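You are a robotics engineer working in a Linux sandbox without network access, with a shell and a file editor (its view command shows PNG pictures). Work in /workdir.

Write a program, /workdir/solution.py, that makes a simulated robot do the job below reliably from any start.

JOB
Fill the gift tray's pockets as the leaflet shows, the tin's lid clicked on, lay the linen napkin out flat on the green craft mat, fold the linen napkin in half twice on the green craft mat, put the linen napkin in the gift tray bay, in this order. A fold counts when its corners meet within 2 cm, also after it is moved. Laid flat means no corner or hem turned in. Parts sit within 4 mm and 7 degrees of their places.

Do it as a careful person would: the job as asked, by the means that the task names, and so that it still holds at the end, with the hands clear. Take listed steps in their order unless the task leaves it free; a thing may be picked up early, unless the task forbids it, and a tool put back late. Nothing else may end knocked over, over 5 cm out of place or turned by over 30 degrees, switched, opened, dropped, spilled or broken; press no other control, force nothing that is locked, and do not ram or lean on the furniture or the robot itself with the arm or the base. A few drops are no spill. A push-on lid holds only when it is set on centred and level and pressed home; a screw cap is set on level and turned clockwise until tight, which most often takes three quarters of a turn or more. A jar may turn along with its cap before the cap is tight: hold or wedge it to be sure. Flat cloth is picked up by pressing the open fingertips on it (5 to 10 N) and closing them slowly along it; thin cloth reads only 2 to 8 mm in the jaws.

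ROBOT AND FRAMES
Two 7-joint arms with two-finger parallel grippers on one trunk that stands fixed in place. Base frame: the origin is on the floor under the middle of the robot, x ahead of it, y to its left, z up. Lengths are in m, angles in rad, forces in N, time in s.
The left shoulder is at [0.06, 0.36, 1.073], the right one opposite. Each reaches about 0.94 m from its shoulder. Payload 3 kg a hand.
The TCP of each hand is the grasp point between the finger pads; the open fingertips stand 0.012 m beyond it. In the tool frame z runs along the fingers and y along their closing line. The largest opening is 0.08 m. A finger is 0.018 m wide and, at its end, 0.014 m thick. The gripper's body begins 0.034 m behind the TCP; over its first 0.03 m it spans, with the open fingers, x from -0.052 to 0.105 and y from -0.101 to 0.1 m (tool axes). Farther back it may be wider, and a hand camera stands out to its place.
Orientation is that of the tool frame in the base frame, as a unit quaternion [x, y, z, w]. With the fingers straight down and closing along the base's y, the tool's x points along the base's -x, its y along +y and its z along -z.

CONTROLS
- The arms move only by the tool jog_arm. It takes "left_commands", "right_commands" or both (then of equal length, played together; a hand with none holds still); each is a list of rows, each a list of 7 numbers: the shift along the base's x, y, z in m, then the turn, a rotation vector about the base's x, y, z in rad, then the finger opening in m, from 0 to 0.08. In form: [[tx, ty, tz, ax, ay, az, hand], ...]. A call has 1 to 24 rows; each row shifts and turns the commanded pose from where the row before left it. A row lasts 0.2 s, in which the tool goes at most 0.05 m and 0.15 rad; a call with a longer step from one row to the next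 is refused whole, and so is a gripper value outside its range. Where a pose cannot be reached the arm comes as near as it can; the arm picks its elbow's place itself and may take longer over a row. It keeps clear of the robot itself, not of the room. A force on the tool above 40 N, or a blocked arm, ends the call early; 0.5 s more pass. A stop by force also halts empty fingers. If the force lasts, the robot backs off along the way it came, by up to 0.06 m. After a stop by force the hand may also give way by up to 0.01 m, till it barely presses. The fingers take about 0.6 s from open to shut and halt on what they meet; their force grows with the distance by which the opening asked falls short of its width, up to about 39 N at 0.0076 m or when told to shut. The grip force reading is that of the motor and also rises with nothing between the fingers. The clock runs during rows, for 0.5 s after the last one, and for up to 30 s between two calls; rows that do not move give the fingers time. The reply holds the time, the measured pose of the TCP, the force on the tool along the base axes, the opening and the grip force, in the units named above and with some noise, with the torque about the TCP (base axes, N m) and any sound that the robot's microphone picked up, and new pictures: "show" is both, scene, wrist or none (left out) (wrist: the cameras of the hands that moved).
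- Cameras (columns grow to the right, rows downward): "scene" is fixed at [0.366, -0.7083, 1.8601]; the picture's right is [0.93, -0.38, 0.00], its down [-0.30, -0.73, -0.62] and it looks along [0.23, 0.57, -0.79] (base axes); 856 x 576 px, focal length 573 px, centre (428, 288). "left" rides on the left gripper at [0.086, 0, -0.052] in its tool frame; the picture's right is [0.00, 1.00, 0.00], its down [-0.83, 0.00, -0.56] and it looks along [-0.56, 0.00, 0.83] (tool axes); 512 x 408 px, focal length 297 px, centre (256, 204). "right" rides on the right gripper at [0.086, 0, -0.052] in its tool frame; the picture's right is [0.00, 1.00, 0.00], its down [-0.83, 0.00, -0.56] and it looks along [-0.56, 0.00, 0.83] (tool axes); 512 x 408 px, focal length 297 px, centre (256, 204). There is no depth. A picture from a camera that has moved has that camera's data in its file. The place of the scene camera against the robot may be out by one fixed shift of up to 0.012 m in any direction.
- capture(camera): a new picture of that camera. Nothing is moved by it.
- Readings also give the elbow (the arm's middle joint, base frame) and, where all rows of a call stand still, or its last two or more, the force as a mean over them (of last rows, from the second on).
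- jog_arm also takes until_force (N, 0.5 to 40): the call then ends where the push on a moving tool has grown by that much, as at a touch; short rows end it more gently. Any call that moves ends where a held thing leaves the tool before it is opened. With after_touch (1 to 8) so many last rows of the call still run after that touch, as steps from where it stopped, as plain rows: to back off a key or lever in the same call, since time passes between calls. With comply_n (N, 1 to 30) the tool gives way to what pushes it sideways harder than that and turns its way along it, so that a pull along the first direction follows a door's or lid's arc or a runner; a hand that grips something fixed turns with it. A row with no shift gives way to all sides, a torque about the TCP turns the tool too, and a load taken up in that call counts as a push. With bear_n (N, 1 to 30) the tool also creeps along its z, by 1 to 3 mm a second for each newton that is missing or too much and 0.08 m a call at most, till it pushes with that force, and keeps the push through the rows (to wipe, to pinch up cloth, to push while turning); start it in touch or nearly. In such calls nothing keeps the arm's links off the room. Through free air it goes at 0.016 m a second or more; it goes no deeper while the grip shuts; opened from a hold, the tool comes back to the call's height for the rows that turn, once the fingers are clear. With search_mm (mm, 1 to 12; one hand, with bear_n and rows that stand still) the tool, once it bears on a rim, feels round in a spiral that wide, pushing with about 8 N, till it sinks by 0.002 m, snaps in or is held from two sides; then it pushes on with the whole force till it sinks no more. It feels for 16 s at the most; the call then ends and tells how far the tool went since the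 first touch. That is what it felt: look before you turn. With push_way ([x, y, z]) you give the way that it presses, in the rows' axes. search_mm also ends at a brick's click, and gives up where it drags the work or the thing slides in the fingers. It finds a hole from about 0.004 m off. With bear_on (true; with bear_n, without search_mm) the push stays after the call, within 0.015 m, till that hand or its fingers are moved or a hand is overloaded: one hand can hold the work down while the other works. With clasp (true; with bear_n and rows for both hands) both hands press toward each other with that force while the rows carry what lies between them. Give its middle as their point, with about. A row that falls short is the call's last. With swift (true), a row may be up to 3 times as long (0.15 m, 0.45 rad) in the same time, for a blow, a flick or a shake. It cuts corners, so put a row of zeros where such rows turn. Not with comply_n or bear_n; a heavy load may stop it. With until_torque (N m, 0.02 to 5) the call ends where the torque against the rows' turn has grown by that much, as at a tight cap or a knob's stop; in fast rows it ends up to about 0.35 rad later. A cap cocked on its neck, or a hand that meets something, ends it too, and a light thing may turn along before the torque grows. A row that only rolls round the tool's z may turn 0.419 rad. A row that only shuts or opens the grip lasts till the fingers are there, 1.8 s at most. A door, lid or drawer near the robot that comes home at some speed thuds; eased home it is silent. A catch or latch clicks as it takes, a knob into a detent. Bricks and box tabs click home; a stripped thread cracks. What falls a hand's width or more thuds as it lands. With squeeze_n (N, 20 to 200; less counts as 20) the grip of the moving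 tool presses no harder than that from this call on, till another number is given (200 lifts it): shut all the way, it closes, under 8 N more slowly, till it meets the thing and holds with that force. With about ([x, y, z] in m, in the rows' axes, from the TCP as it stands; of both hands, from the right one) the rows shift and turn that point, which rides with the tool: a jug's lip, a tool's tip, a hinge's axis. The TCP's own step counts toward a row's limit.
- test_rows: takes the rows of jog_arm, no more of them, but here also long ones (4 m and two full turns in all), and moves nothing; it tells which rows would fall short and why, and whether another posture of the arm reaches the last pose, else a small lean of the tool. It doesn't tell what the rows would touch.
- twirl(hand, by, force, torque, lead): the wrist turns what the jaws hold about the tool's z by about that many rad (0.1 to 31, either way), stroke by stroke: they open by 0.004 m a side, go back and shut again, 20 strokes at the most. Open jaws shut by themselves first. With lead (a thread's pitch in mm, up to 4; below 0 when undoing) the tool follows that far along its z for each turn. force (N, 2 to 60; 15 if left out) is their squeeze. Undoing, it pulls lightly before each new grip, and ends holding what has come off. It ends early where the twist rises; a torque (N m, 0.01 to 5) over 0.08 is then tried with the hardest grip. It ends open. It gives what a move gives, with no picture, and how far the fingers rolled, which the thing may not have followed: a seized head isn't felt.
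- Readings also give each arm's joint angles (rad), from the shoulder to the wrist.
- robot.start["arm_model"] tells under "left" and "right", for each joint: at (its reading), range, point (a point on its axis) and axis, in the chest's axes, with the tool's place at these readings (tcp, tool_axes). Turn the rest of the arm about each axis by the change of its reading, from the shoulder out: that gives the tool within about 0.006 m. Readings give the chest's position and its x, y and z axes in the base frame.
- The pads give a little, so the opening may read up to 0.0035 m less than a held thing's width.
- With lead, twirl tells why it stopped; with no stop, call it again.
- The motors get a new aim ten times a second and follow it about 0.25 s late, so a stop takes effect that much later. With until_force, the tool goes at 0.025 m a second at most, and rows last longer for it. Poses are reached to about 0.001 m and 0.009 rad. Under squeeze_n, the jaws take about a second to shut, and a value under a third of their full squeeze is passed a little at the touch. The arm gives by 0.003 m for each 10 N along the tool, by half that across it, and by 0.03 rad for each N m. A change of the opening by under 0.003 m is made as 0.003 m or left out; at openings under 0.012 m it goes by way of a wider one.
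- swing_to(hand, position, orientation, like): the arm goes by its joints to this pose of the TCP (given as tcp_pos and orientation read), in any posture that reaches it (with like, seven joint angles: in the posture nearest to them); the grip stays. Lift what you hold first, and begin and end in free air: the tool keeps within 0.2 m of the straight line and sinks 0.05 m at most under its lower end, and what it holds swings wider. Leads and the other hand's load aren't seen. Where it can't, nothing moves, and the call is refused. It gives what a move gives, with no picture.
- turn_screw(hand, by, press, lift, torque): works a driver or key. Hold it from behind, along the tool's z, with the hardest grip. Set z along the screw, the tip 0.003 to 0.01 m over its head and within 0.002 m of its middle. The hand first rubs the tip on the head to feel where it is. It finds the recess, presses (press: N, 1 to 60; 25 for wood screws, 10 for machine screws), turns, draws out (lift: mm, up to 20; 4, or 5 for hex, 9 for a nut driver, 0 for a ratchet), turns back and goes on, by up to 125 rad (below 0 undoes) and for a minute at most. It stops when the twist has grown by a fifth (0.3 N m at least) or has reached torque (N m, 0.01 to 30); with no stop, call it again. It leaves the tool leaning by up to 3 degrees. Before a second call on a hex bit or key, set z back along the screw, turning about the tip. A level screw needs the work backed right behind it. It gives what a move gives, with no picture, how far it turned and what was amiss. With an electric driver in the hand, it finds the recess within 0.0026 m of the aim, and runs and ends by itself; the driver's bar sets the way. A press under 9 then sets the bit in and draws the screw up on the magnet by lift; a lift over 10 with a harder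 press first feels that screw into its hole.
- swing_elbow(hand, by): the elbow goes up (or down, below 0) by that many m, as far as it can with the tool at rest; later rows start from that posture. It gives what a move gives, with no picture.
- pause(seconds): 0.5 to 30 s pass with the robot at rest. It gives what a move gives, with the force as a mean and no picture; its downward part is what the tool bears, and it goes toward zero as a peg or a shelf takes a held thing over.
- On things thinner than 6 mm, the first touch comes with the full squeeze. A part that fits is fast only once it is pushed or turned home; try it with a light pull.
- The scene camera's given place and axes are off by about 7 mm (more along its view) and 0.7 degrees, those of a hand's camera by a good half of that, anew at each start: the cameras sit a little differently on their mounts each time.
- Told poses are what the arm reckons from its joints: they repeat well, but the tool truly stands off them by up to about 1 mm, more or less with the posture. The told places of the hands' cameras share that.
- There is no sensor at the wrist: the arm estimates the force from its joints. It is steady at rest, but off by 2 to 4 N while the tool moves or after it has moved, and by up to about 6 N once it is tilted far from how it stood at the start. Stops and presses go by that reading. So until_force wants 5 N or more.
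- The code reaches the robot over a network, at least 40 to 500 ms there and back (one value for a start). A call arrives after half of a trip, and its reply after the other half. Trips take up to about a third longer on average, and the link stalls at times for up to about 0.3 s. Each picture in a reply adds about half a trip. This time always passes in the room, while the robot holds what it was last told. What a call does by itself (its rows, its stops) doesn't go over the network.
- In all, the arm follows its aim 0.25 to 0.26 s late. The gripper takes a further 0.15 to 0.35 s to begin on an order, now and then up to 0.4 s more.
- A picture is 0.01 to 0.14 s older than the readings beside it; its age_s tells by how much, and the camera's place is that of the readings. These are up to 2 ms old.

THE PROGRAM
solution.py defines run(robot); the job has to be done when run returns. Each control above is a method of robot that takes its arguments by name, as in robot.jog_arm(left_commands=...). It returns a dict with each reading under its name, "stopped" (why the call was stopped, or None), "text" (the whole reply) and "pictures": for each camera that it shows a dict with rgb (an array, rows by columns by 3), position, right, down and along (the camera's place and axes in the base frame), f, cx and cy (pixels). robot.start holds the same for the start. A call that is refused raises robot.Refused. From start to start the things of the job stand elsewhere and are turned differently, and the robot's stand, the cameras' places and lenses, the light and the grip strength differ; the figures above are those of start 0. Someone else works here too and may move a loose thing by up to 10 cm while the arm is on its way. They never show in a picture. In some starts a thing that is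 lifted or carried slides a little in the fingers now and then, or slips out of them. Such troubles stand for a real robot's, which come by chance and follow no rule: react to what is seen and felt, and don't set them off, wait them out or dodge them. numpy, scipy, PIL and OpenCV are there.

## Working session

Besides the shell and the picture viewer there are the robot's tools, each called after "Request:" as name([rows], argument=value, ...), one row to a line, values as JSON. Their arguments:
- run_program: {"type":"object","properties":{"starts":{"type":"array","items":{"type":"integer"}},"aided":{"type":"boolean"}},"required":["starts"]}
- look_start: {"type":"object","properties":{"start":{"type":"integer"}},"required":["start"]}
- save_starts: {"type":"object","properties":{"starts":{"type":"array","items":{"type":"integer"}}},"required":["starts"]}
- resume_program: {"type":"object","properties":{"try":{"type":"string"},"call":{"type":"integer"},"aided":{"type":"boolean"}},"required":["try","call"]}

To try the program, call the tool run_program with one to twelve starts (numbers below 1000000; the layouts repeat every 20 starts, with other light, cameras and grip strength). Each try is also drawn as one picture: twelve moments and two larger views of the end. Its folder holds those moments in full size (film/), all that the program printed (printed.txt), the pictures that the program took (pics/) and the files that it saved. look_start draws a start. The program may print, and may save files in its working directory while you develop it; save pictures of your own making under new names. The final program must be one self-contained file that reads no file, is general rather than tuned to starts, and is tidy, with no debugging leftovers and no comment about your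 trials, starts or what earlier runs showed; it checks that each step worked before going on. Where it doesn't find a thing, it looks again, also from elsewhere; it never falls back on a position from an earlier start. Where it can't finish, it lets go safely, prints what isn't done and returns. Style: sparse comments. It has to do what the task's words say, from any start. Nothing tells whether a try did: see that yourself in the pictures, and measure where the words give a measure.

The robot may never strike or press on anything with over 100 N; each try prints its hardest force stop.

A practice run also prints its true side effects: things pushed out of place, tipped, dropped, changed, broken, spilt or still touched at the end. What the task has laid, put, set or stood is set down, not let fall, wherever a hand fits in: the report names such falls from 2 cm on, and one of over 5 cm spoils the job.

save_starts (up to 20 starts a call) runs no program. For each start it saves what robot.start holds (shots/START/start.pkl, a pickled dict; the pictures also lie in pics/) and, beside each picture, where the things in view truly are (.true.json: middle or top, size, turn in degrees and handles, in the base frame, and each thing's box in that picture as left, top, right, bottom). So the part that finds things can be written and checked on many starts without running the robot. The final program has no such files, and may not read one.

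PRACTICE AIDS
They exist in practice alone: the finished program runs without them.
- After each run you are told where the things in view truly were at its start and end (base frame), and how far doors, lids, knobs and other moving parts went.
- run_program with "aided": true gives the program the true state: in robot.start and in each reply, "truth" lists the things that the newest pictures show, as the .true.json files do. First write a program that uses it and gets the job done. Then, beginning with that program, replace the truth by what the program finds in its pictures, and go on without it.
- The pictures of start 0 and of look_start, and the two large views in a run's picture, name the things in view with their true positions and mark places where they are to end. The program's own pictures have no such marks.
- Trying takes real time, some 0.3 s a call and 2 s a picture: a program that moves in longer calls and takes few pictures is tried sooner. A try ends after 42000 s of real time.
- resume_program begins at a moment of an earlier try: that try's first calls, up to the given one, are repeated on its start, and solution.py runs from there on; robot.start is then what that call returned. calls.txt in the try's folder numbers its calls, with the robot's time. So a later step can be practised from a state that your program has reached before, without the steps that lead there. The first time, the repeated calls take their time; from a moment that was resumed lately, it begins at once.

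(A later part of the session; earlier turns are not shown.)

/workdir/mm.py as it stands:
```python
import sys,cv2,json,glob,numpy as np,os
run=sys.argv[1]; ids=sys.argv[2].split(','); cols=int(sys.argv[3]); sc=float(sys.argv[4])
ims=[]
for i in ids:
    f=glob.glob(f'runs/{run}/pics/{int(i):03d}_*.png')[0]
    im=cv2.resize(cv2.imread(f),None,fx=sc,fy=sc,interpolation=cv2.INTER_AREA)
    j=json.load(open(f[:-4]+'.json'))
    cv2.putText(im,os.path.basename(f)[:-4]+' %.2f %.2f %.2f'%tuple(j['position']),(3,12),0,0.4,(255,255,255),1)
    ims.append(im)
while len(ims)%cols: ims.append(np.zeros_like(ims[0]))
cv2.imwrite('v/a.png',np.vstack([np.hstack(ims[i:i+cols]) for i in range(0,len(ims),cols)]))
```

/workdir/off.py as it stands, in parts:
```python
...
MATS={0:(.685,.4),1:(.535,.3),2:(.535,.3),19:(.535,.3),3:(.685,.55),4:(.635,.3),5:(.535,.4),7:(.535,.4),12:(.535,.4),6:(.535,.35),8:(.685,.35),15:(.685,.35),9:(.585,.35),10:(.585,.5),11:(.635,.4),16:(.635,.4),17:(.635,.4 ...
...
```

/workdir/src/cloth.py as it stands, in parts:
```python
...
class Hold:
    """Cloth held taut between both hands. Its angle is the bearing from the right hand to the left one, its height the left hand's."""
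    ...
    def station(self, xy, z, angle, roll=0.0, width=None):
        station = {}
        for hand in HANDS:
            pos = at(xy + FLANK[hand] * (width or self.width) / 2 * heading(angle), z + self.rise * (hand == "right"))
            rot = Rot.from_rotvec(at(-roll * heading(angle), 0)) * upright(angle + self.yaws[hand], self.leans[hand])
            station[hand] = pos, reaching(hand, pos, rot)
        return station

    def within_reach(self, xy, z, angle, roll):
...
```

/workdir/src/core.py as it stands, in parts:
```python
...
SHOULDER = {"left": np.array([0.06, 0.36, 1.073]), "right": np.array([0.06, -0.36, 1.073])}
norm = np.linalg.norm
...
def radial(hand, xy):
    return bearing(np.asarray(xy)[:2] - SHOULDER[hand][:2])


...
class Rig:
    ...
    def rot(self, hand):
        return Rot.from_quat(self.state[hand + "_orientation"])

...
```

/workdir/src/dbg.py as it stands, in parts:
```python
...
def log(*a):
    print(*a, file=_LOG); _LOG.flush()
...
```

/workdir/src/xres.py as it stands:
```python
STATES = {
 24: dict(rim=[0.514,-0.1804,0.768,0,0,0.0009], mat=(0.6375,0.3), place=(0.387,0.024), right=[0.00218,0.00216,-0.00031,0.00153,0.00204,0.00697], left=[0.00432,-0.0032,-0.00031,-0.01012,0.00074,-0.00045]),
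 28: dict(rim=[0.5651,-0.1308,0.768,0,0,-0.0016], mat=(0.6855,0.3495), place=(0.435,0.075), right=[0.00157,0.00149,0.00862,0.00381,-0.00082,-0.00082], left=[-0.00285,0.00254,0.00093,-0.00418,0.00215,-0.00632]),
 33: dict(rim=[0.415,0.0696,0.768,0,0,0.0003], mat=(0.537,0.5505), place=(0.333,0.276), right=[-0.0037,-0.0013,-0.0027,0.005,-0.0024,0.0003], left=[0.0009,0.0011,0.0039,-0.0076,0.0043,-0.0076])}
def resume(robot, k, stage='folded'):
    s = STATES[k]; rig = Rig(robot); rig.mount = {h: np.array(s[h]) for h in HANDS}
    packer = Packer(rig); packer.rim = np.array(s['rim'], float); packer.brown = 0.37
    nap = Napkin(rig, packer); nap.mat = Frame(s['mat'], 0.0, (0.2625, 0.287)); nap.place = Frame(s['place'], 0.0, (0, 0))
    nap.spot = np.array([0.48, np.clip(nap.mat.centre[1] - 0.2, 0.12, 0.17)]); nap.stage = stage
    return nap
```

Request:
resume_program(try="056_start125", call=292, aided=true)

```text
start 125: the program ran to its end; ended at 578 s after 36 calls; force stops 0; side effects: none; picture: runs/058_start125/film.png
truly, at the start (base frame, m): votive cup middle [0.483, -0.305, 0.757], turned 3.0 degrees; candle tin middle [0.415, -0.437, 0.76], turned 149.0 degrees; sealed scent vial middle [0.609, -0.315, 0.771], turned -116.0 degrees; matchbox middle [0.604, -0.382, 0.758], turned -148.0 degrees; votive candle middle [0.589, -0.201, 0.765], turned 43.0 degrees; tin lid middle [0.332, -0.335, 0.746], turned -162.0 degrees; linen napkin middle [0.626, -0.015, 0.762], its own corners [[0.581, -0.112, 0.745], [0.69, -0.056, 0.741], [0.689, -0.035, 0.75], [0.529, 0.05, 0.756]], 22% lying open; green craft mat top [0.535, 0.4, 0.742], turned -90.0 degrees; gift tray bay top [0.415, -0.043, 0.745], turned -90.0 degrees; gift set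 leaflet middle [0.776, -0.26, 0.883], turned -90.0 degrees; wooden gift tray middle [0.415, -0.08, 0.754], turned -90.0 degrees
truly, at the end (base frame, m): votive cup middle [0.494, -0.191, 0.769], turned 34.0 degrees; candle tin middle [0.427, -0.191, 0.772], turned -167.0 degrees; sealed scent vial middle [0.366, -0.191, 0.783], turned -117.0 degrees; matchbox middle [0.323, -0.191, 0.77], turned -90.0 degrees; votive candle middle [0.493, -0.191, 0.782], turned 13.0 degrees; tin lid middle [0.427, -0.191, 0.789], turned -101.0 degrees; linen napkin middle [0.511, 0.262, 0.745], its own corners [[0.588, 0.328, 0.743], [0.603, 0.335, 0.747], [0.605, 0.333, 0.745], [0.597, 0.326, 0.744]], 27% lying open; green craft mat top [0.535, 0.4, 0.742], turned -90.0 degrees; gift tray bay top [0.415, -0.042, 0.745], turned -90.0 degrees; blue flower glass middle [0.515, -0.575, 0.77], turned -90.0 degrees; blue flower glass middle [0.605, -0.575, 0.77], turned -90.0 degrees; blue flower glass middle [0.485, -0.66, 0.77], turned -90.0 degrees; wooden gift tray middle [0.415, -0.079, 0.754], turned -90.0 degrees; blue flower glass middle [0.575, -0.655, 0.77], turned -90.0 degrees; gift set leaflet middle [0.776, -0.26, 0.883], turned -90.0 degrees; blue flower glass middle [0.665, -0.655, 0.77], turned -90.0 degrees
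w0/19 w22/19 w28/19 o2:17+
```

```bash
cd /workdir; ls runs/058_start125/pics/*.png | sed 's/.*\///' | tr '\n' ' '; grep -E '^[0-9]+ t' runs/058_start125/log.txt | cut -c1-230 | head -14; grep -h -o 'w[0-9]*/[0-9]*' runs/05[1345]*/printed.txt | tr '\n' ' '; awk '/^## dry0/{p=1} p' runs/057_start3/log.txt | grep -E ' R \[|FELL|TROUB|REFUS' | sed -E 's/^([0-9]+) t[^ ]* w[^ ]* (...).*(R \[[^]]*\]).* (q\[[^]]*\])(.*)/\1 \2 \3 \4 \5/' | cut -c1-250 | head -18; python3 mm.py 058_start125 $(ls runs/058_start125/pics/*.png | sed 's/.*\///; s/_.*//' | sort -n -u | tail -13 | tr '\n' ',' | sed 's/,$//') 4 0.8
```

```text
339_left.png 344_right.png 347_left.png 348_right.png 350_left.png 352_left.png 353_left.png 354_right.png 357_left.png 359_left.png 360_left.png 361_right.png 363_left.png 365_left.png 368_left.png 370_left.png 377_left.png 1 t519.7 w2197 jog  L [0.5142, 0.403, 0.8325] F[0.5, 0.2, 0.3] g0.0749 0.0N q[-0.2, 0.31, -0.06, 2.36, 0.84, 0.88, -2.56]
2 t523.2 w2204 jog  R [0.5071, 0.197, 0.7943] F[-0.7, 0.1, -1.1] g0.0514 0.1N q[0.89, 0.8, 0.01, 1.7, 0.6, 0.39, -1.18]
3 t524.4 w2206 jog  R [0.507, 0.198, 0.7729] F[-0.6, 0.9, -1.1] g0.0514 0.1N q[0.87, 0.85, 0.03, 1.68, 0.61, 0.36, -1.2]
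4 t528.2 w2226 jog {'squeeze_n': 200} R [0.5067, 0.198, 0.7582] F[-1.6, -0.4, 6.8] g0.0019 30.0N q[0.85, 0.88, 0.06, 1.67, 0.61, 0.34, -1.22]
6 t529.9 w2236 jog  R [0.5061, 0.1977, 0.7826] F[-1.4, 0.8, -1.5] g0.0019 30.0N q[0.86, 0.83, 0.04, 1.7, 0.59, 0.37, -1.19]
7 t531.7 w2246 jog  R [0.506, 0.2159, 0.8419] F[-0.6, 0.3, -1.0] g0.0019 30.5N q[1.08, 0.8, -0.22, 1.53, 0.36, 0.74, -0.85]
10 t534.0 w2259 jog  L [0.5107, 0.3305, 0.7845] F[2.9, 0.7, 1.2] g0.0749 0.1N q[-0.13, 0.41, 0.05, 2.39, 1.02, 0.72, -2.61]
12 t537.1 w2275 jog {'squeeze_n': 200} L [0.5108, 0.3307, 0.7843] F[2.2, 0.0, 1.3] g0.0 23.2N q[-0.13, 0.41, 0.06, 2.39, 1.03, 0.72, -2.61]
16 t540.6 w2295 jog  L [0.5108, 0.3192, 0.7802] F[2.9, 1.1, -0.7] g0.0754 0.0N q[-0.09, 0.42, 0.04, 2.39, 1.06, 0.71, -2.62]
18 t543.6 w2317 jog {'squeeze_n': 200} L [0.5109, 0.3191, 0.7799] F[1.6, 0.1, 0.5] g0.0022 30.4N q[-0.09, 0.42, 0.05, 2.39, 1.06, 0.71, -2.62]
22 t547.8 w2349 jog  L [0.5108, 0.3068, 0.7752] F[1.5, 3.8, -0.6] g0.0754 0.0N q[-0.09, 0.43, 0.07, 2.38, 1.08, 0.68, -2.61]
24 t550.8 w2369 jog {'squeeze_n': 200} L [0.511, 0.3072, 0.7753] F[1.2, 0.2, -0.8] g0.0029 30.1N q[-0.1, 0.43, 0.07, 2.38, 1.08, 0.68, -2.62]
26 t553.4 w2386 jog  L [0.5121, 0.3227, 0.8309] F[1.4, -1.8, -1.3] g0.0029 29.9N q[0.1, 0.23, -0.04, 2.51, 0.65, 0.5, -2.14] R [0.5059, 0.2165, 0.8618] F[-1.4, 1.8, -3.1] g0.0019 30.3N q[0.86, 0.69, 0.05, 1.73, 0.66, 0.41, -1.21]
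27 t556.5 w2404 jog  L [0.6802, 0.3155, 0.9297] F[0.8, -0.3, 0.3] g0.0029 29.6N q[0.1, 0.39, -0.1, 1.93, 0.43, 0.86, -1.83] R [0.679, 0.2087, 0.9602] F[-0.9, -0.9, -1.0] g0.0019 29.7N q[0.7, 0.93, -0.03, 1.05, 0.54, 0.85, -1.21]
w36/40 w36/42 w38/41 w31/34 w32/28 w33/36 w37/45 w46/40 w35/40 w37/40 w41/40 w34/28 w39/30 w38/36 w33/41 w38/45 w35/40 w31/32 w34/23 w28/28 w21/19 w23/35 w42/42 w36/40 w35/27 w38/43 w38/46 w30/41 w26/39 w23/37 w36/50 w32/36 w0/22 w101/36 w31/36 w42/35 4 jog R [0.5845, 0.2604, 0.7938] q[0.7, 1.12, 0.21, 1.14, 0.13, 0.63, -0.89] 
5 jog R [0.5846, 0.2596, 0.7711] q[0.7, 1.17, 0.21, 1.11, 0.13, 0.61, -0.9] 
6 jog R [0.5837, 0.2592, 0.7552] q[0.7, 1.21, 0.23, 1.08, 0.13, 0.61, -0.93] 
7 jog R [0.584, 0.2595, 0.7807] q[0.69, 1.15, 0.23, 1.13, 0.13, 0.62, -0.92] 
8 jog R [0.5848, 0.2792, 0.843] q[0.81, 1.07, 0.09, 1.07, 0.02, 0.72, -0.73] 
11 jog R [0.5844, 0.2799, 0.8643] q[0.69, 1.01, 0.24, 1.18, 0.22, 0.62, -0.93] 
12 jog R [0.683, 0.2965, 0.9466] q[0.47, 1.21, 0.67, 1.02, 0.27, 0.09, -1.51] 
13 jog R [0.6623, 0.3131, 0.9125] q[0.82, 1.18, -0.01, 1.0, 2.85, 0.78, -3.64]  right hand out of reach, approached as far as the arm can: row 6 (row 6: joint 5, 7 at its end (1 is at the shoulder); short by 0.003 m and 0.052 rad)
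FELL SHORT left [0.48   0.4382 0.782 ]
TROUBLE a move ended early: fell short
16 jog R [0.6624, 0.3131, 0.9124] q[0.82, 1.18, -0.01, 1.0, 2.85, 0.78, -3.64]  right hand out of reach, approached as far as the arm can: row 1 (row 1: joint 5, 7 at its end (1 is at the shoulder); short by 0.006 m and 0.122 rad)
FELL SHORT right [0.6624 0.3131 1.0744]
17 swi R [0.4269, 0.0501, 1.2498] q[0.88, -0.03, -0.04, 1.64, 0.0, 1.52, 0.0] 
18 jog R [0.6622, 0.3124, 1.2496] q[0.85, 0.81, -0.02, 0.98, -0.01, 0.06, 0.02] 
19 jog R [0.5951, 0.3549, 1.1997] q[0.93, 0.76, 0.0, 1.07, -0.03, 0.27, 0.03] 
20 jog R [0.5345, 0.3559, 0.7842] q[0.97, 1.24, 0.02, 1.06, -0.06, 0.21, 0.04] 
21 jog R [0.5347, 0.3558, 0.8636] q[0.96, 1.06, 0.03, 1.19, -0.06, 0.27, 0.04] 
22 jog R [0.3992, -0.2519, 1.02] q[0.51, -0.55, -0.2, 2.73, -0.13, 0.95, 0.11] 
```

View /workdir/v/a.png

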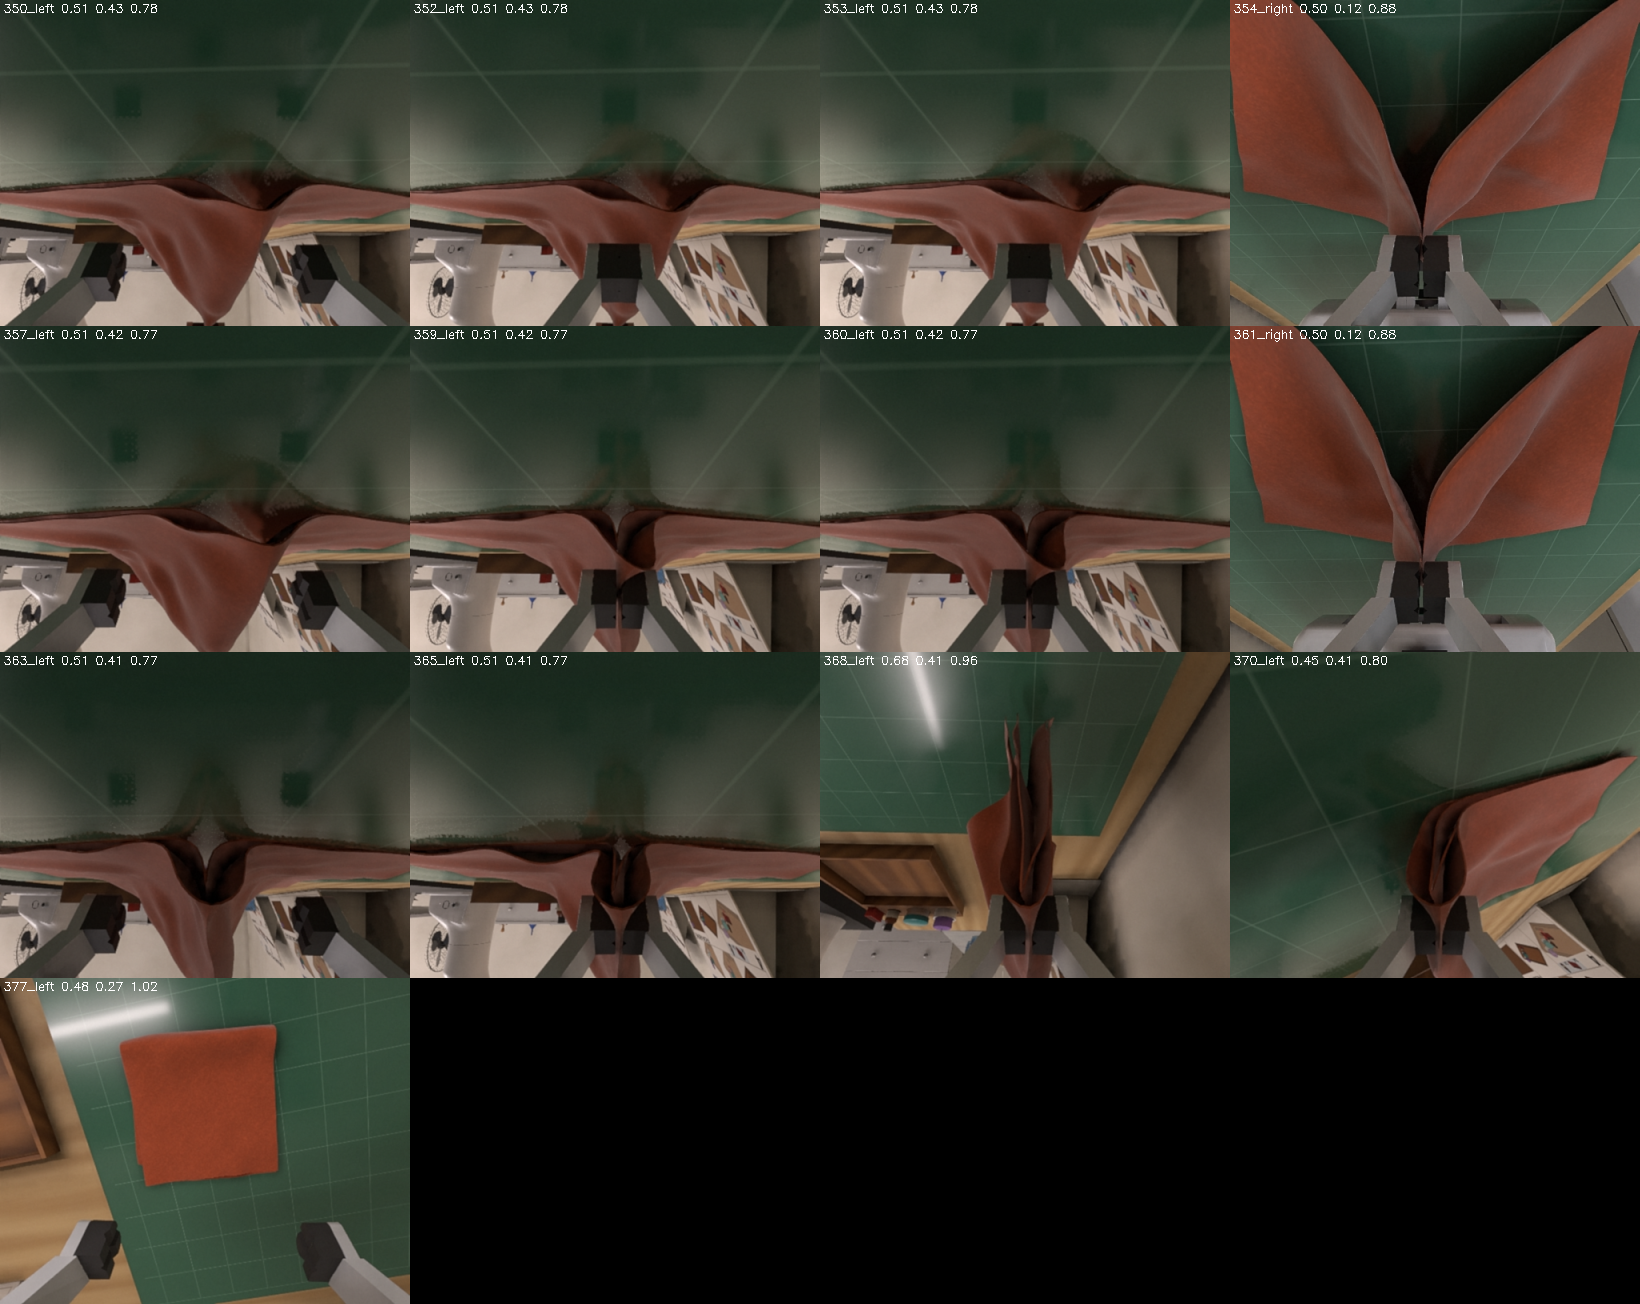

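```bash
cd /workdir; cat > t_bend.py <<'E'
from off import *
from scipy.spatial.transform import Rotation as Rot
def bend(hand,pos,rot):
    z=rot.apply(S.UP); v=np.asarray(pos)-0.207*z-S.SHOULDER[hand]; a=v@z; r=np.linalg.norm(v-a*z)-0.088; s=np.hypot(a,r)
    return np.arctan2(r,a)-np.arccos(min((0.0476+s*s)/(0.7856*s),1))-0.212
def hold(width,leans,yaws,rise=0):
    h=S.Hold.__new__(S.Hold); h.angle=S.SQUARE; h.width=width; h.rise=rise; h.leans=dict(zip(S.HANDS,leans)); h.yaws={k:y-S.SQUARE for k,y in zip(S.HANDS,yaws)}; return h
def show(name,h,end,path,roll=0):
    o=[]
    for i,(d,z) in enumerate(path):
        tr=roll*min(i/2,1); xy0=end+[d,0]; xy=h.within_reach(xy0,S.TOUCH+z,S.SQUARE,tr); p,r=h.station(xy,S.TOUCH+z,S.SQUARE,tr)['right']
        o.append('%.2f(%d%s)'%(bend('right',p,r),np.degrees(np.arccos(-r.apply(S.UP)[2])),'' if np.allclose(xy,xy0) else ',-%d'%(1000*np.linalg.norm(xy-xy0))))
    print('  ',name,' '.join(o))
if __name__=='__main__':
  for k in (3,10,13,0,8,11,14,5):
    M=np.array(MATS[k]); pl=M+0.012-[0.2625,0.287]
    while np.linalg.norm(pl+[0,.335]-[.06,.36])<0.29 or pl[0]<0.33: pl[0]+=0.005
    print(k,pl)
    end=pl+[0.032,0.1695]; run=min(0.2625-0.075-(end-M)[0],0.42)
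    show('lay',hold(0.3,np.radians([-15,-15]),(1.5,S.radial('right',pl)-1.96)),end,[(run, 0.355), (run - 0.01, 0.332), (run - 0.05, 0.312), (run - 0.09, 0.288), (0.16, 0.14), (0.035, 0.045), (0, 0.026)])
    show('F1 ',hold(0.303,(0,0.38*(k==3)),(-1.57,1.57)),pl+[max(0.022,0.445-pl[0]),0.162],[(0.192, 0.172), (0.147, 0.122), (0.075, 0.075), (0.025, 0.03), (0, 0.007)])
    for ex,ey in ((0.045,0.1),(0.025,0.085)):
        show('F2 ',hold(0.125,np.radians([16.4,27.6]),(-1.57,1.57),0.017),pl+[max(ex,0.46-pl[0]),ey if k in(3,10,13,0) else 0.135],[(0.22, 0.175), (0.19, 0.14), (0.1, 0.08), (0.04, 0.045), (0, 0.028)],np.radians(25))
E
python3 t_bend.py; for r in 054_start83 054_start90 054_start93 054_start80; do echo $r;  awk '/^## /{t=$2} t ~ /^lay|^F1/' runs/$r/log.txt | grep -E ' R \[' | sed -E 's/.*(R \[[^]]*\]).* (q\[[^]]*\]).*/\1 \2/' | awk -F'[][,]' '$2>0.6' | head -4; done
```

```text
3 [0.4345 0.275 ]
   lay 0.00(71,-130) -0.06(73,-120) -0.05(71,-90) -0.09(71,-60) 0.52(34) 0.85(15) 0.81(14)
   F1  0.49(37) 0.65(26) 0.58(21) 0.43(21) 0.35(21)
   F2  -0.07(69,-19) -0.07(59,-10) 0.20(36) 0.06(36) -0.01(36)
   F2  0.07(60) 0.36(39) 0.13(36) -0.00(36) -0.07(36)
10 [0.3345 0.225 ]
   lay -0.05(73,-20) -0.07(74,-10) 0.36(51) 0.65(37) 1.02(14) 0.64(14) 0.55(14)
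   F1  0.85(16) 0.99(6) 0.95(0) 0.80(0) 0.74(0)
   F2  0.46(42) 0.56(30) 0.05(36) -0.08(36) -0.15(36)
   F2  0.60(36) 0.52(30) 0.02(36) -0.11(36) -0.18(36)
13 [0.3345 0.275 ]
   lay 0.08(66,-20) -0.02(70,-9) 0.39(50) 0.63(37) 0.97(17) 0.75(14) 0.66(14)
   F1  0.54(29) 0.74(17) 0.90(5) 0.94(0) 0.87(0)
   F2  0.03(62,-9) 0.18(47) 0.16(36) 0.03(36) -0.03(36)
   F2  0.07(60) 0.36(39) 0.13(36) -0.00(36) -0.07(36)
0 [0.4345 0.125 ]
   lay 0.08(67,-44) 0.05(67,-35) -0.02(69) 0.55(41) 0.99(14) 0.58(14) 0.49(14)
   F1  1.16(0) 0.97(0) 0.76(0) 0.62(0) 0.56(0)
   F2  0.86(27) 0.43(30) -0.09(36) -0.23(36) -0.31(36)
   F2  0.77(27) 0.37(30) -0.14(36) -0.28(36) -0.36(36)
8 [0.4345 0.075 ]
   lay -0.06(75,-14) 0.08(65,-9) 0.46(46) 0.75(32) 0.90(14) 0.50(14) 0.41(14)
   F1  1.06(0) 0.88(0) 0.69(0) 0.55(0) 0.48(0)
   F2  0.83(27) 0.41(30) -0.11(36) -0.25(36) -0.34(36)
   F2  0.77(27) 0.37(30) -0.14(36) -0.28(36) -0.36(36)
11 [0.3845 0.125 ]
   lay -0.06(74) 0.22(59) 0.60(40) 0.85(28) 0.90(14) 0.51(14) 0.43(14)
   F1  1.13(0) 0.94(0) 0.75(0) 0.61(0) 0.54(0)
   F2  0.85(27) 0.43(30) -0.07(36) -0.20(36) -0.27(36)
   F2  0.85(27) 0.43(30) -0.07(36) -0.20(36) -0.27(36)
14 [0.3345 0.125 ]
   lay 0.60(43) 0.70(37) 0.91(27) 1.05(20) 0.83(14) 0.46(14) 0.38(14)
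   F1  1.13(0) 0.94(0) 0.75(0) 0.61(0) 0.54(0)
   F2  0.85(27) 0.43(30) -0.07(36) -0.20(36) -0.27(36)
   F2  0.85(27) 0.43(30) -0.07(36) -0.20(36) -0.27(36)
5 [0.3345 0.125 ]
   lay 0.88(31) 0.92(27) 1.14(19) 1.29(15) 0.83(14) 0.46(14) 0.38(14)
   F1  1.13(0) 0.94(0) 0.75(0) 0.61(0) 0.54(0)
   F2  0.85(27) 0.43(30) -0.07(36) -0.20(36) -0.27(36)
   F2  0.85(27) 0.43(30) -0.07(36) -0.20(36) -0.27(36)
054_start83
R [0.7719, 0.2156, 1.1084] q[0.36, 1.03, 0.64, 1.02, 0.23, 0.04, 0.93]
R [0.648, 0.2896, 0.9262] q[0.7, 1.04, 0.2, 1.05, 0.17, 0.48, -1.01]
054_start90
R [0.7543, 0.2344, 1.1092] q[0.32, 1.07, 0.74, 1.04, -0.04, 0.02, 1.04]
R [0.6376, 0.2334, 0.9259] q[0.62, 0.97, 0.29, 1.06, -0.3, 0.87, -0.67]
054_start93
R [0.7141, 0.2885, 1.1096] q[0.5, 1.09, 0.7, 0.93, 0.51, -0.01, 0.56]
R [0.6368, 0.2902, 0.9256] q[0.81, 1.01, 0.05, 1.07, 0.07, 0.52, -0.84]
054_start80
R [0.8392, 0.1199, 1.109] q[0.26, 1.01, 0.58, 1.01, 0.27, 0.08, 0.95]
R [0.6033, 0.0974, 0.8142] q[0.65, 0.82, 0.06, 1.51, -0.06, 0.81, -0.84]
R [0.6019, 0.1377, 0.7713] q[0.69, 0.99, 0.07, 1.33, -0.07, 0.83, -0.8]
R [0.6037, 0.1372, 0.7554] q[0.69, 1.03, 0.07, 1.31, -0.08, 0.81, -0.81]
```

```bash
cd /workdir; python3 - <<'E'
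import glob,re
rows=[]
for r in sorted(glob.glob('runs/05[13458]_*')):
    try: L=open(r+'/log.txt').read().splitlines()
    except: continue
    tag=''
    for i,l in enumerate(L):
        if l.startswith('## '): tag=l[3:]; cur=None
        if l.startswith('ARCH'): sk=l.split()[2:4]
        if tag=='F2' and 'squeeze_n' in l:
            m=re.search(r'([LR]) \[(.*?)\] F\[(.*?)\] g(\S+) (\S+)N',l)
            if m[1]=='R': cur=[r[5:].replace('_start','/'),[round(float(x)) for x in sk],m[2].split(',')[2],m[3].split(',')[2],m[4],m[5]]; rows.append(cur)
            elif cur: cur.append('L'+m[4])
        if l.startswith('GAPS o2 ') and rows: rows[-1].append(l.split()[2]+l.split()[3][0])
for c in sorted(rows,key=lambda c:float(c[4])): print(*c)
E
```

```text
058/125 [0, 22]  0.7582  6.8 0.0019 30.0 L0.0 L0.0022 L0.0029 17T
055/108 [0, 22]  0.7578  7.1 0.0022 31.6 L0.0
054/84 [0, 22]  0.7579  6.9 0.0025 42.1 L0.0034 23F
054/86 [0, 22]  0.7581  6.3 0.0027 3.1 L0.0021
051/50 [0, 22]  0.7583  9.6 0.0028 29.1 L0.0032 20T
054/86 [0, 22]  0.758  6.3 0.0029 27.0 L0.0029 20F
053/71 [0, 22]  0.7576  8.2 0.003 20.3 L0.0039 17T
051/49 [0, 22]  0.758  9.5 0.0034 6.0 L0.0031 19T
054/84 [0, 22]  0.7578  9.6 0.0034 13.7 L0.0031 27F
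055/110 [0, 22]  0.7579  5.5 0.0036 7.1 L0.0101 93F
055/110 [0, 22]  0.7581  8.1 0.0036 6.7 L0.0031 20T
055/100 [0, 22]  0.7588  4.7 0.0037 7.3 L0.0024
055/108 [0, 22]  0.7577  5.8 0.0037 4.4 L0.0032 13T
053/73 [0, 22]  0.7575  4.7 0.0038 12.0 L0.0038 13T
054/94 [0, 22]  0.7581  9.8 0.0038 2.7 L0.0035 15T
055/113 [0, 22]  0.758  4.4 0.0038 9.8 L0.0042 30T
051/51 [0, 22]  0.7582  5.6 0.0039 8.9 L0.0033 15T
054/87 [0, 22]  0.7581  9.6 0.0039 3.3 L0.0023
051/40 [0, 22]  0.7581  6.5 0.004 5.5 L0.0036 14T
053/61 [0, 22]  0.7584  10.9 0.004 4.5 L0.0035 13T
053/64 [0, 22]  0.7582  7.4 0.004 5.5 L0.0037 13T
054/83 [0, 22]  0.7585  9.3 0.004 5.2 L0.0035 13T
054/93 [0, 22]  0.758  8.5 0.004 6.7 L0.0036 17T
051/45 [0, 22]  0.7578  6.8 0.0041 5.7 L0.0038 12T
053/60 [0, 22]  0.7581  9.0 0.0041 5.6 L0.0046 12T
053/65 [0, 22]  0.7579  9.0 0.0041 6.8 L0.0041 15T
053/74 [0, 22]  0.758  6.4 0.0041 6.2 L0.0033 19T
054/96 [0, 22]  0.759  10.2 0.0041 6.0 L0.003 14T
055/100 [0, 22]  0.7586  8.2 0.0041 3.8 L0.0026
051/44 [0, 22]  0.7593  8.5 0.0042 8.2 L0.0036 16T
054/90 [0, 22]  0.7581  7.8 0.0042 5.4 L0.0042 12T
054/94 [0, 22]  0.7578  9.1 0.0043 6.2 L0.0038 17T
054/80 [0, 22]  0.758  6.7 0.0045 5.2 L0.0038 37T
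051/54 [0, 22]  0.7582  7.1 0.0046 3.3 L0.0037 17T
054/95 [0, 22]  0.7583  4.7 0.0046 8.2 L0.0038 13T
053/69 [0, 22]  0.7582  7.3 0.0049 2.3 L0.0034 17T
055/103 [0, 22]  0.757  4.8 0.0052 4.3 L0.0036 51T
```

```bash
cd /workdir; head -14 runs/058_start125/log.txt | cut -c1-200; python3 - <<'E'
import glob,re,numpy as np
for r in sorted(glob.glob('runs/05[1345]_*')):
    try: L=open(r+'/log.txt').read().splitlines()
    except: continue
    tag=''; c=None
    for i,l in enumerate(L):
        if l.startswith('## '): tag=l[3:]
        if tag=='o1b' and ' pic left [[' in l: c=np.array(eval(re.search(r'\[\[.*\]\]',l)[0]))
        if tag=='F2' and 'squeeze_n' in l and c is not None:
            m=re.search(r'([LR]) \[(.*?)\] F\[(.*?)\] g(\S+) (\S+)N',l)
            if m[1]=='R':
                p=np.array(eval(m[2]))[:2]; c=c[np.argsort(c[:,0])]; a,b=c[:2,:2].mean(0),c[2:,:2].mean(0); u=(b-a)/np.linalg.norm(b-a); n=np.array([-u[1],u[0]]); d=p-(a+b)/2
                top=[x[np.argmax(x[:,2])] for x in (c[:2],c[2:])]; bot=[x[np.argmin(x[:,2])] for x in (c[:2],c[2:])]
                print(m[4],r[5:].replace('_start','/'),'along %.1f inset %.1f'%(d@u*1000,(0.1675+d@n)*1000),'top-bottom %.1f'%(1000*(np.mean(top,0)-np.mean(bot,0))[:2]@n))
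E
```

```text
SHAPE  [167, 335, 168, 337] skew -1 dent 1.7 blunt [2, 1, 2, 2] area 0.501 at [2, 58] open 0.52 true [7, 335, 0, 336] 1 z [1, 5, 5, 1] top 7
[[0.3368 0.1844]
 [0.6714 0.1726]
 [0.6789 0.3401]
 [0.3422 0.3511]]
## F2
ARCH skew 0.0 22.0 [0.1712 0.0684]
1 t519.7 w2197 jog  L [0.5142, 0.403, 0.8325] F[0.5, 0.2, 0.3] g0.0749 0.0N q[-0.2, 0.31, -0.06, 2.36, 0.84, 0.88, -2.56]
2 t523.2 w2204 jog  R [0.5071, 0.197, 0.7943] F[-0.7, 0.1, -1.1] g0.0514 0.1N q[0.89, 0.8, 0.01, 1.7, 0.6, 0.39, -1.18]
3 t524.4 w2206 jog  R [0.507, 0.198, 0.7729] F[-0.6, 0.9, -1.1] g0.0514 0.1N q[0.87, 0.85, 0.03, 1.68, 0.61, 0.36, -1.2]
4 t528.2 w2226 jog {'squeeze_n': 200} R [0.5067, 0.198, 0.7582] F[-1.6, -0.4, 6.8] g0.0019 30.0N q[0.85, 0.88, 0.06, 1.67, 0.61, 0.34, -1.22]
5 pic right [[0.343, 0.329, 0.743], [0.676, 0.317, 0.747], [0.674, 0.318, 0.744], [0.344, 0.324, 0.743]] 0.47 0.759
6 t529.9 w2236 jog  R [0.5061, 0.1977, 0.7826] F[-1.4, 0.8, -1.5] g0.0019 30.0N q[0.86, 0.83, 0.04, 1.7, 0.59, 0.37, -1.19]
7 t531.7 w2246 jog  R [0.506, 0.2159, 0.8419] F[-0.6, 0.3, -1.0] g0.0019 30.5N q[1.08, 0.8, -0.22, 1.53, 0.36, 0.74, -0.85]
0.004 051/40 along -0.0 inset 20.4 top-bottom -0.4
0.0042 051/44 along -0.1 inset 20.2 top-bottom 3.6
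0.0041 051/45 along 0.1 inset 19.4 top-bottom 1.1
0.0034 051/49 along 1.9 inset 19.1 top-bottom 0.7
0.0028 051/50 along -1.0 inset 19.2 top-bottom -0.9
0.0039 051/51 along 1.4 inset 21.0 top-bottom 0.0
0.0046 051/54 along -0.9 inset 20.1 top-bottom 0.0
0.0041 053/60 along 1.4 inset 20.2 top-bottom 1.5
0.004 053/61 along 2.5 inset 21.6 top-bottom 3.5
0.004 053/64 along 0.7 inset 19.6 top-bottom 3.4
0.0041 053/65 along 3.6 inset 22.7 top-bottom 2.5
0.0049 053/69 along 3.5 inset 21.4 top-bottom -1.5
0.003 053/71 along 4.0 inset 20.4 top-bottom 2.0
0.0038 053/73 along 1.7 inset 21.0 top-bottom 0.1
0.0041 053/74 along -1.3 inset 21.3 top-bottom 0.0
0.0045 054/80 along -5.0 inset 22.6 top-bottom -1.0
0.004 054/83 along 2.5 inset 21.5 top-bottom 2.5
0.0034 054/84 along 2.5 inset 21.8 top-bottom 3.0
0.0025 054/84 along 2.8 inset 21.2 top-bottom 0.1
0.0029 054/86 along 0.7 inset 21.8 top-bottom 1.6
0.0027 054/86 along 1.6 inset 22.9 top-bottom -1.5
0.0039 054/87 along 2.4 inset 21.4 top-bottom 1.1
0.0042 054/90 along 2.5 inset 20.1 top-bottom 0.0
0.004 054/93 along 1.2 inset 20.3 top-bottom 0.0
0.0038 054/94 along 3.6 inset 21.2 top-bottom 3.9
0.0043 054/94 along -6.3 inset 28.4 top-bottom 9.7
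0.0046 054/95 along 3.2 inset 19.0 top-bottom 2.5
0.0041 054/96 along 0.8 inset 20.6 top-bottom 2.1
0.0041 055/100 along 3.2 inset 12.3 top-bottom 1.1
0.0037 055/100 along 3.7 inset 13.8 top-bottom 0.6
0.0052 055/103 along 1.7 inset 11.9 top-bottom 1.5
0.0037 055/108 along 2.8 inset 7.3 top-bottom 1.7
0.0022 055/108 along 2.7 inset 5.4 top-bottom -0.5
0.0036 055/110 along 2.9 inset 14.4 top-bottom 2.0
0.0036 055/110 along 3.1 inset 13.2 top-bottom -1.0
0.0038 055/113 along -1.3 inset 11.8 top-bottom 1.0
```

```bash
cd /workdir; ls; ls src; cat f.sh b.sh; wc -l src/*.py solution.py
```

```text
__pycache__
an1.py
an10.py
an11.py
an12.py
an13.py
an14.py
an15.py
an16.py
an17.py
an18.py
an19.py
an2.py
an20.py
an21.py
an22.py
an23.py
an24.py
an25.py
an26.py
an27.py
an28.py
an29.py
an3.py
an30.py
an31.py
an32.py
an33.py
an34.py
an35.py
an4.py
an5.py
an6.py
an7.py
an8.py
an9.py
b.sh
cc.py
f.sh
final_056.py
kin.py
lg.sh
md.py
mm.py
mock.py
mockdir
mont.py
off.py
pics
runs
shots
solution.py
src
start0
t.sh
t_bend.py
t_col.py
t_col2.py
t_cone.py
t_dbg.py
t_dim.py
t_dim2.py
t_flap.py
t_geo.py
t_kin.py
t_m.py
t_out.py
t_p.py
t_see.py
t_tip.py
tools.py
v
z.py
z2.py
z3.py
z4.py
cloth.py
cloth_old.py
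cloth_v10.py
cloth_v11.py
cloth_v12.py
cloth_v13.py
cloth_v2.py
cloth_v3.py
cloth_v4.py
cloth_v5.py
cloth_v6.py
cloth_v7.py
cloth_v8.py
cloth_v9.py
core.py
core_v13.py
dbg.py
main.py
see_air.py
see_cloth.py
see_cloth_v4.py
see_cloth_v7.py
see_tray.py
see_tray_v1.py
tray.py
tray_v1.py
tray_v2.py
x0.py
x1.py
x10.py
x11.py
x12.py
x13.py
x14.py
x15.py
x16.py
x17.py
x18.py
x19.py
x2.py
x20.py
x21.py
x22.py
x23.py
x24.py
x25.py
x26.py
x27.py
x28.py
x29.py
x3.py
x30.py
x31.py
x32.py
x4.py
x5.py
x6.py
x7.py
x8.py
x9.py
xc.py
xf2.py
xlib.py
xlib2.py
xlib3.py
xlib4.py
xres.py
xt.py
#!/bin/bash
cd /workdir/src; cat core.py see_cloth.py see_air.py see_tray.py tray.py cloth.py main.py | grep -v '#DBG$' | sed 's/  #FINAL$//' > ${1:-../solution.py}; python3 -m py_compile ${1:-../solution.py}
#!/bin/bash
cd /workdir/src; cat core.py see_cloth.py see_air.py see_tray.py tray.py cloth.py main.py dbg.py xlib4.py xres.py $1.py | grep -v '#FINAL$' > ../solution.py; python3 -m py_compile ../solution.py
   674 src/cloth.py
   291 src/cloth_old.py
   644 src/cloth_v10.py
   647 src/cloth_v11.py
   646 src/cloth_v12.py
   668 src/cloth_v13.py
   383 src/cloth_v2.py
   436 src/cloth_v3.py
   471 src/cloth_v4.py
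   478 src/cloth_v5.py
   515 src/cloth_v6.py
   532 src/cloth_v7.py
   615 src/cloth_v8.py
   626 src/cloth_v9.py
   310 src/core.py
   289 src/core_v13.py
    49 src/dbg.py
    37 src/main.py
   112 src/see_air.py
   123 src/see_cloth.py
   147 src/see_cloth_v4.py
   116 src/see_cloth_v7.py
   203 src/see_tray.py
   198 src/see_tray_v1.py
   363 src/tray.py
   321 src/tray_v1.py
   362 src/tray_v2.py
    46 src/x0.py
    23 src/x1.py
    64 src/x10.py
    25 src/x11.py
    23 src/x12.py
    51 src/x13.py
    13 src/x14.py
    21 src/x15.py
    16 src/x16.py
    70 src/x17.py
    30 src/x18.py
    12 src/x19.py
    49 src/x2.py
     4 src/x20.py
    77 src/x21.py
     6 src/x22.py
     6 src/x23.py
    30 src/x24.py
     4 src/x25.py
     4 src/x26.py
    28 src/x27.py
     4 src/x28.py
     4 src/x29.py
   105 src/x3.py
     2 src/x30.py
     7 src/x31.py
    38 src/x32.py
    34 src/x4.py
    25 src/x5.py
     7 src/x6.py
    57 src/x7.py
    44 src/x8.py
    37 src/x9.py
    52 src/xc.py
   135 src/xf2.py
    61 src/xlib.py
    92 src/xlib2.py
    66 src/xlib3.py
    60 src/xlib4.py
    10 src/xres.py
     3 src/xt.py
  1973 solution.py
 13674 total
```

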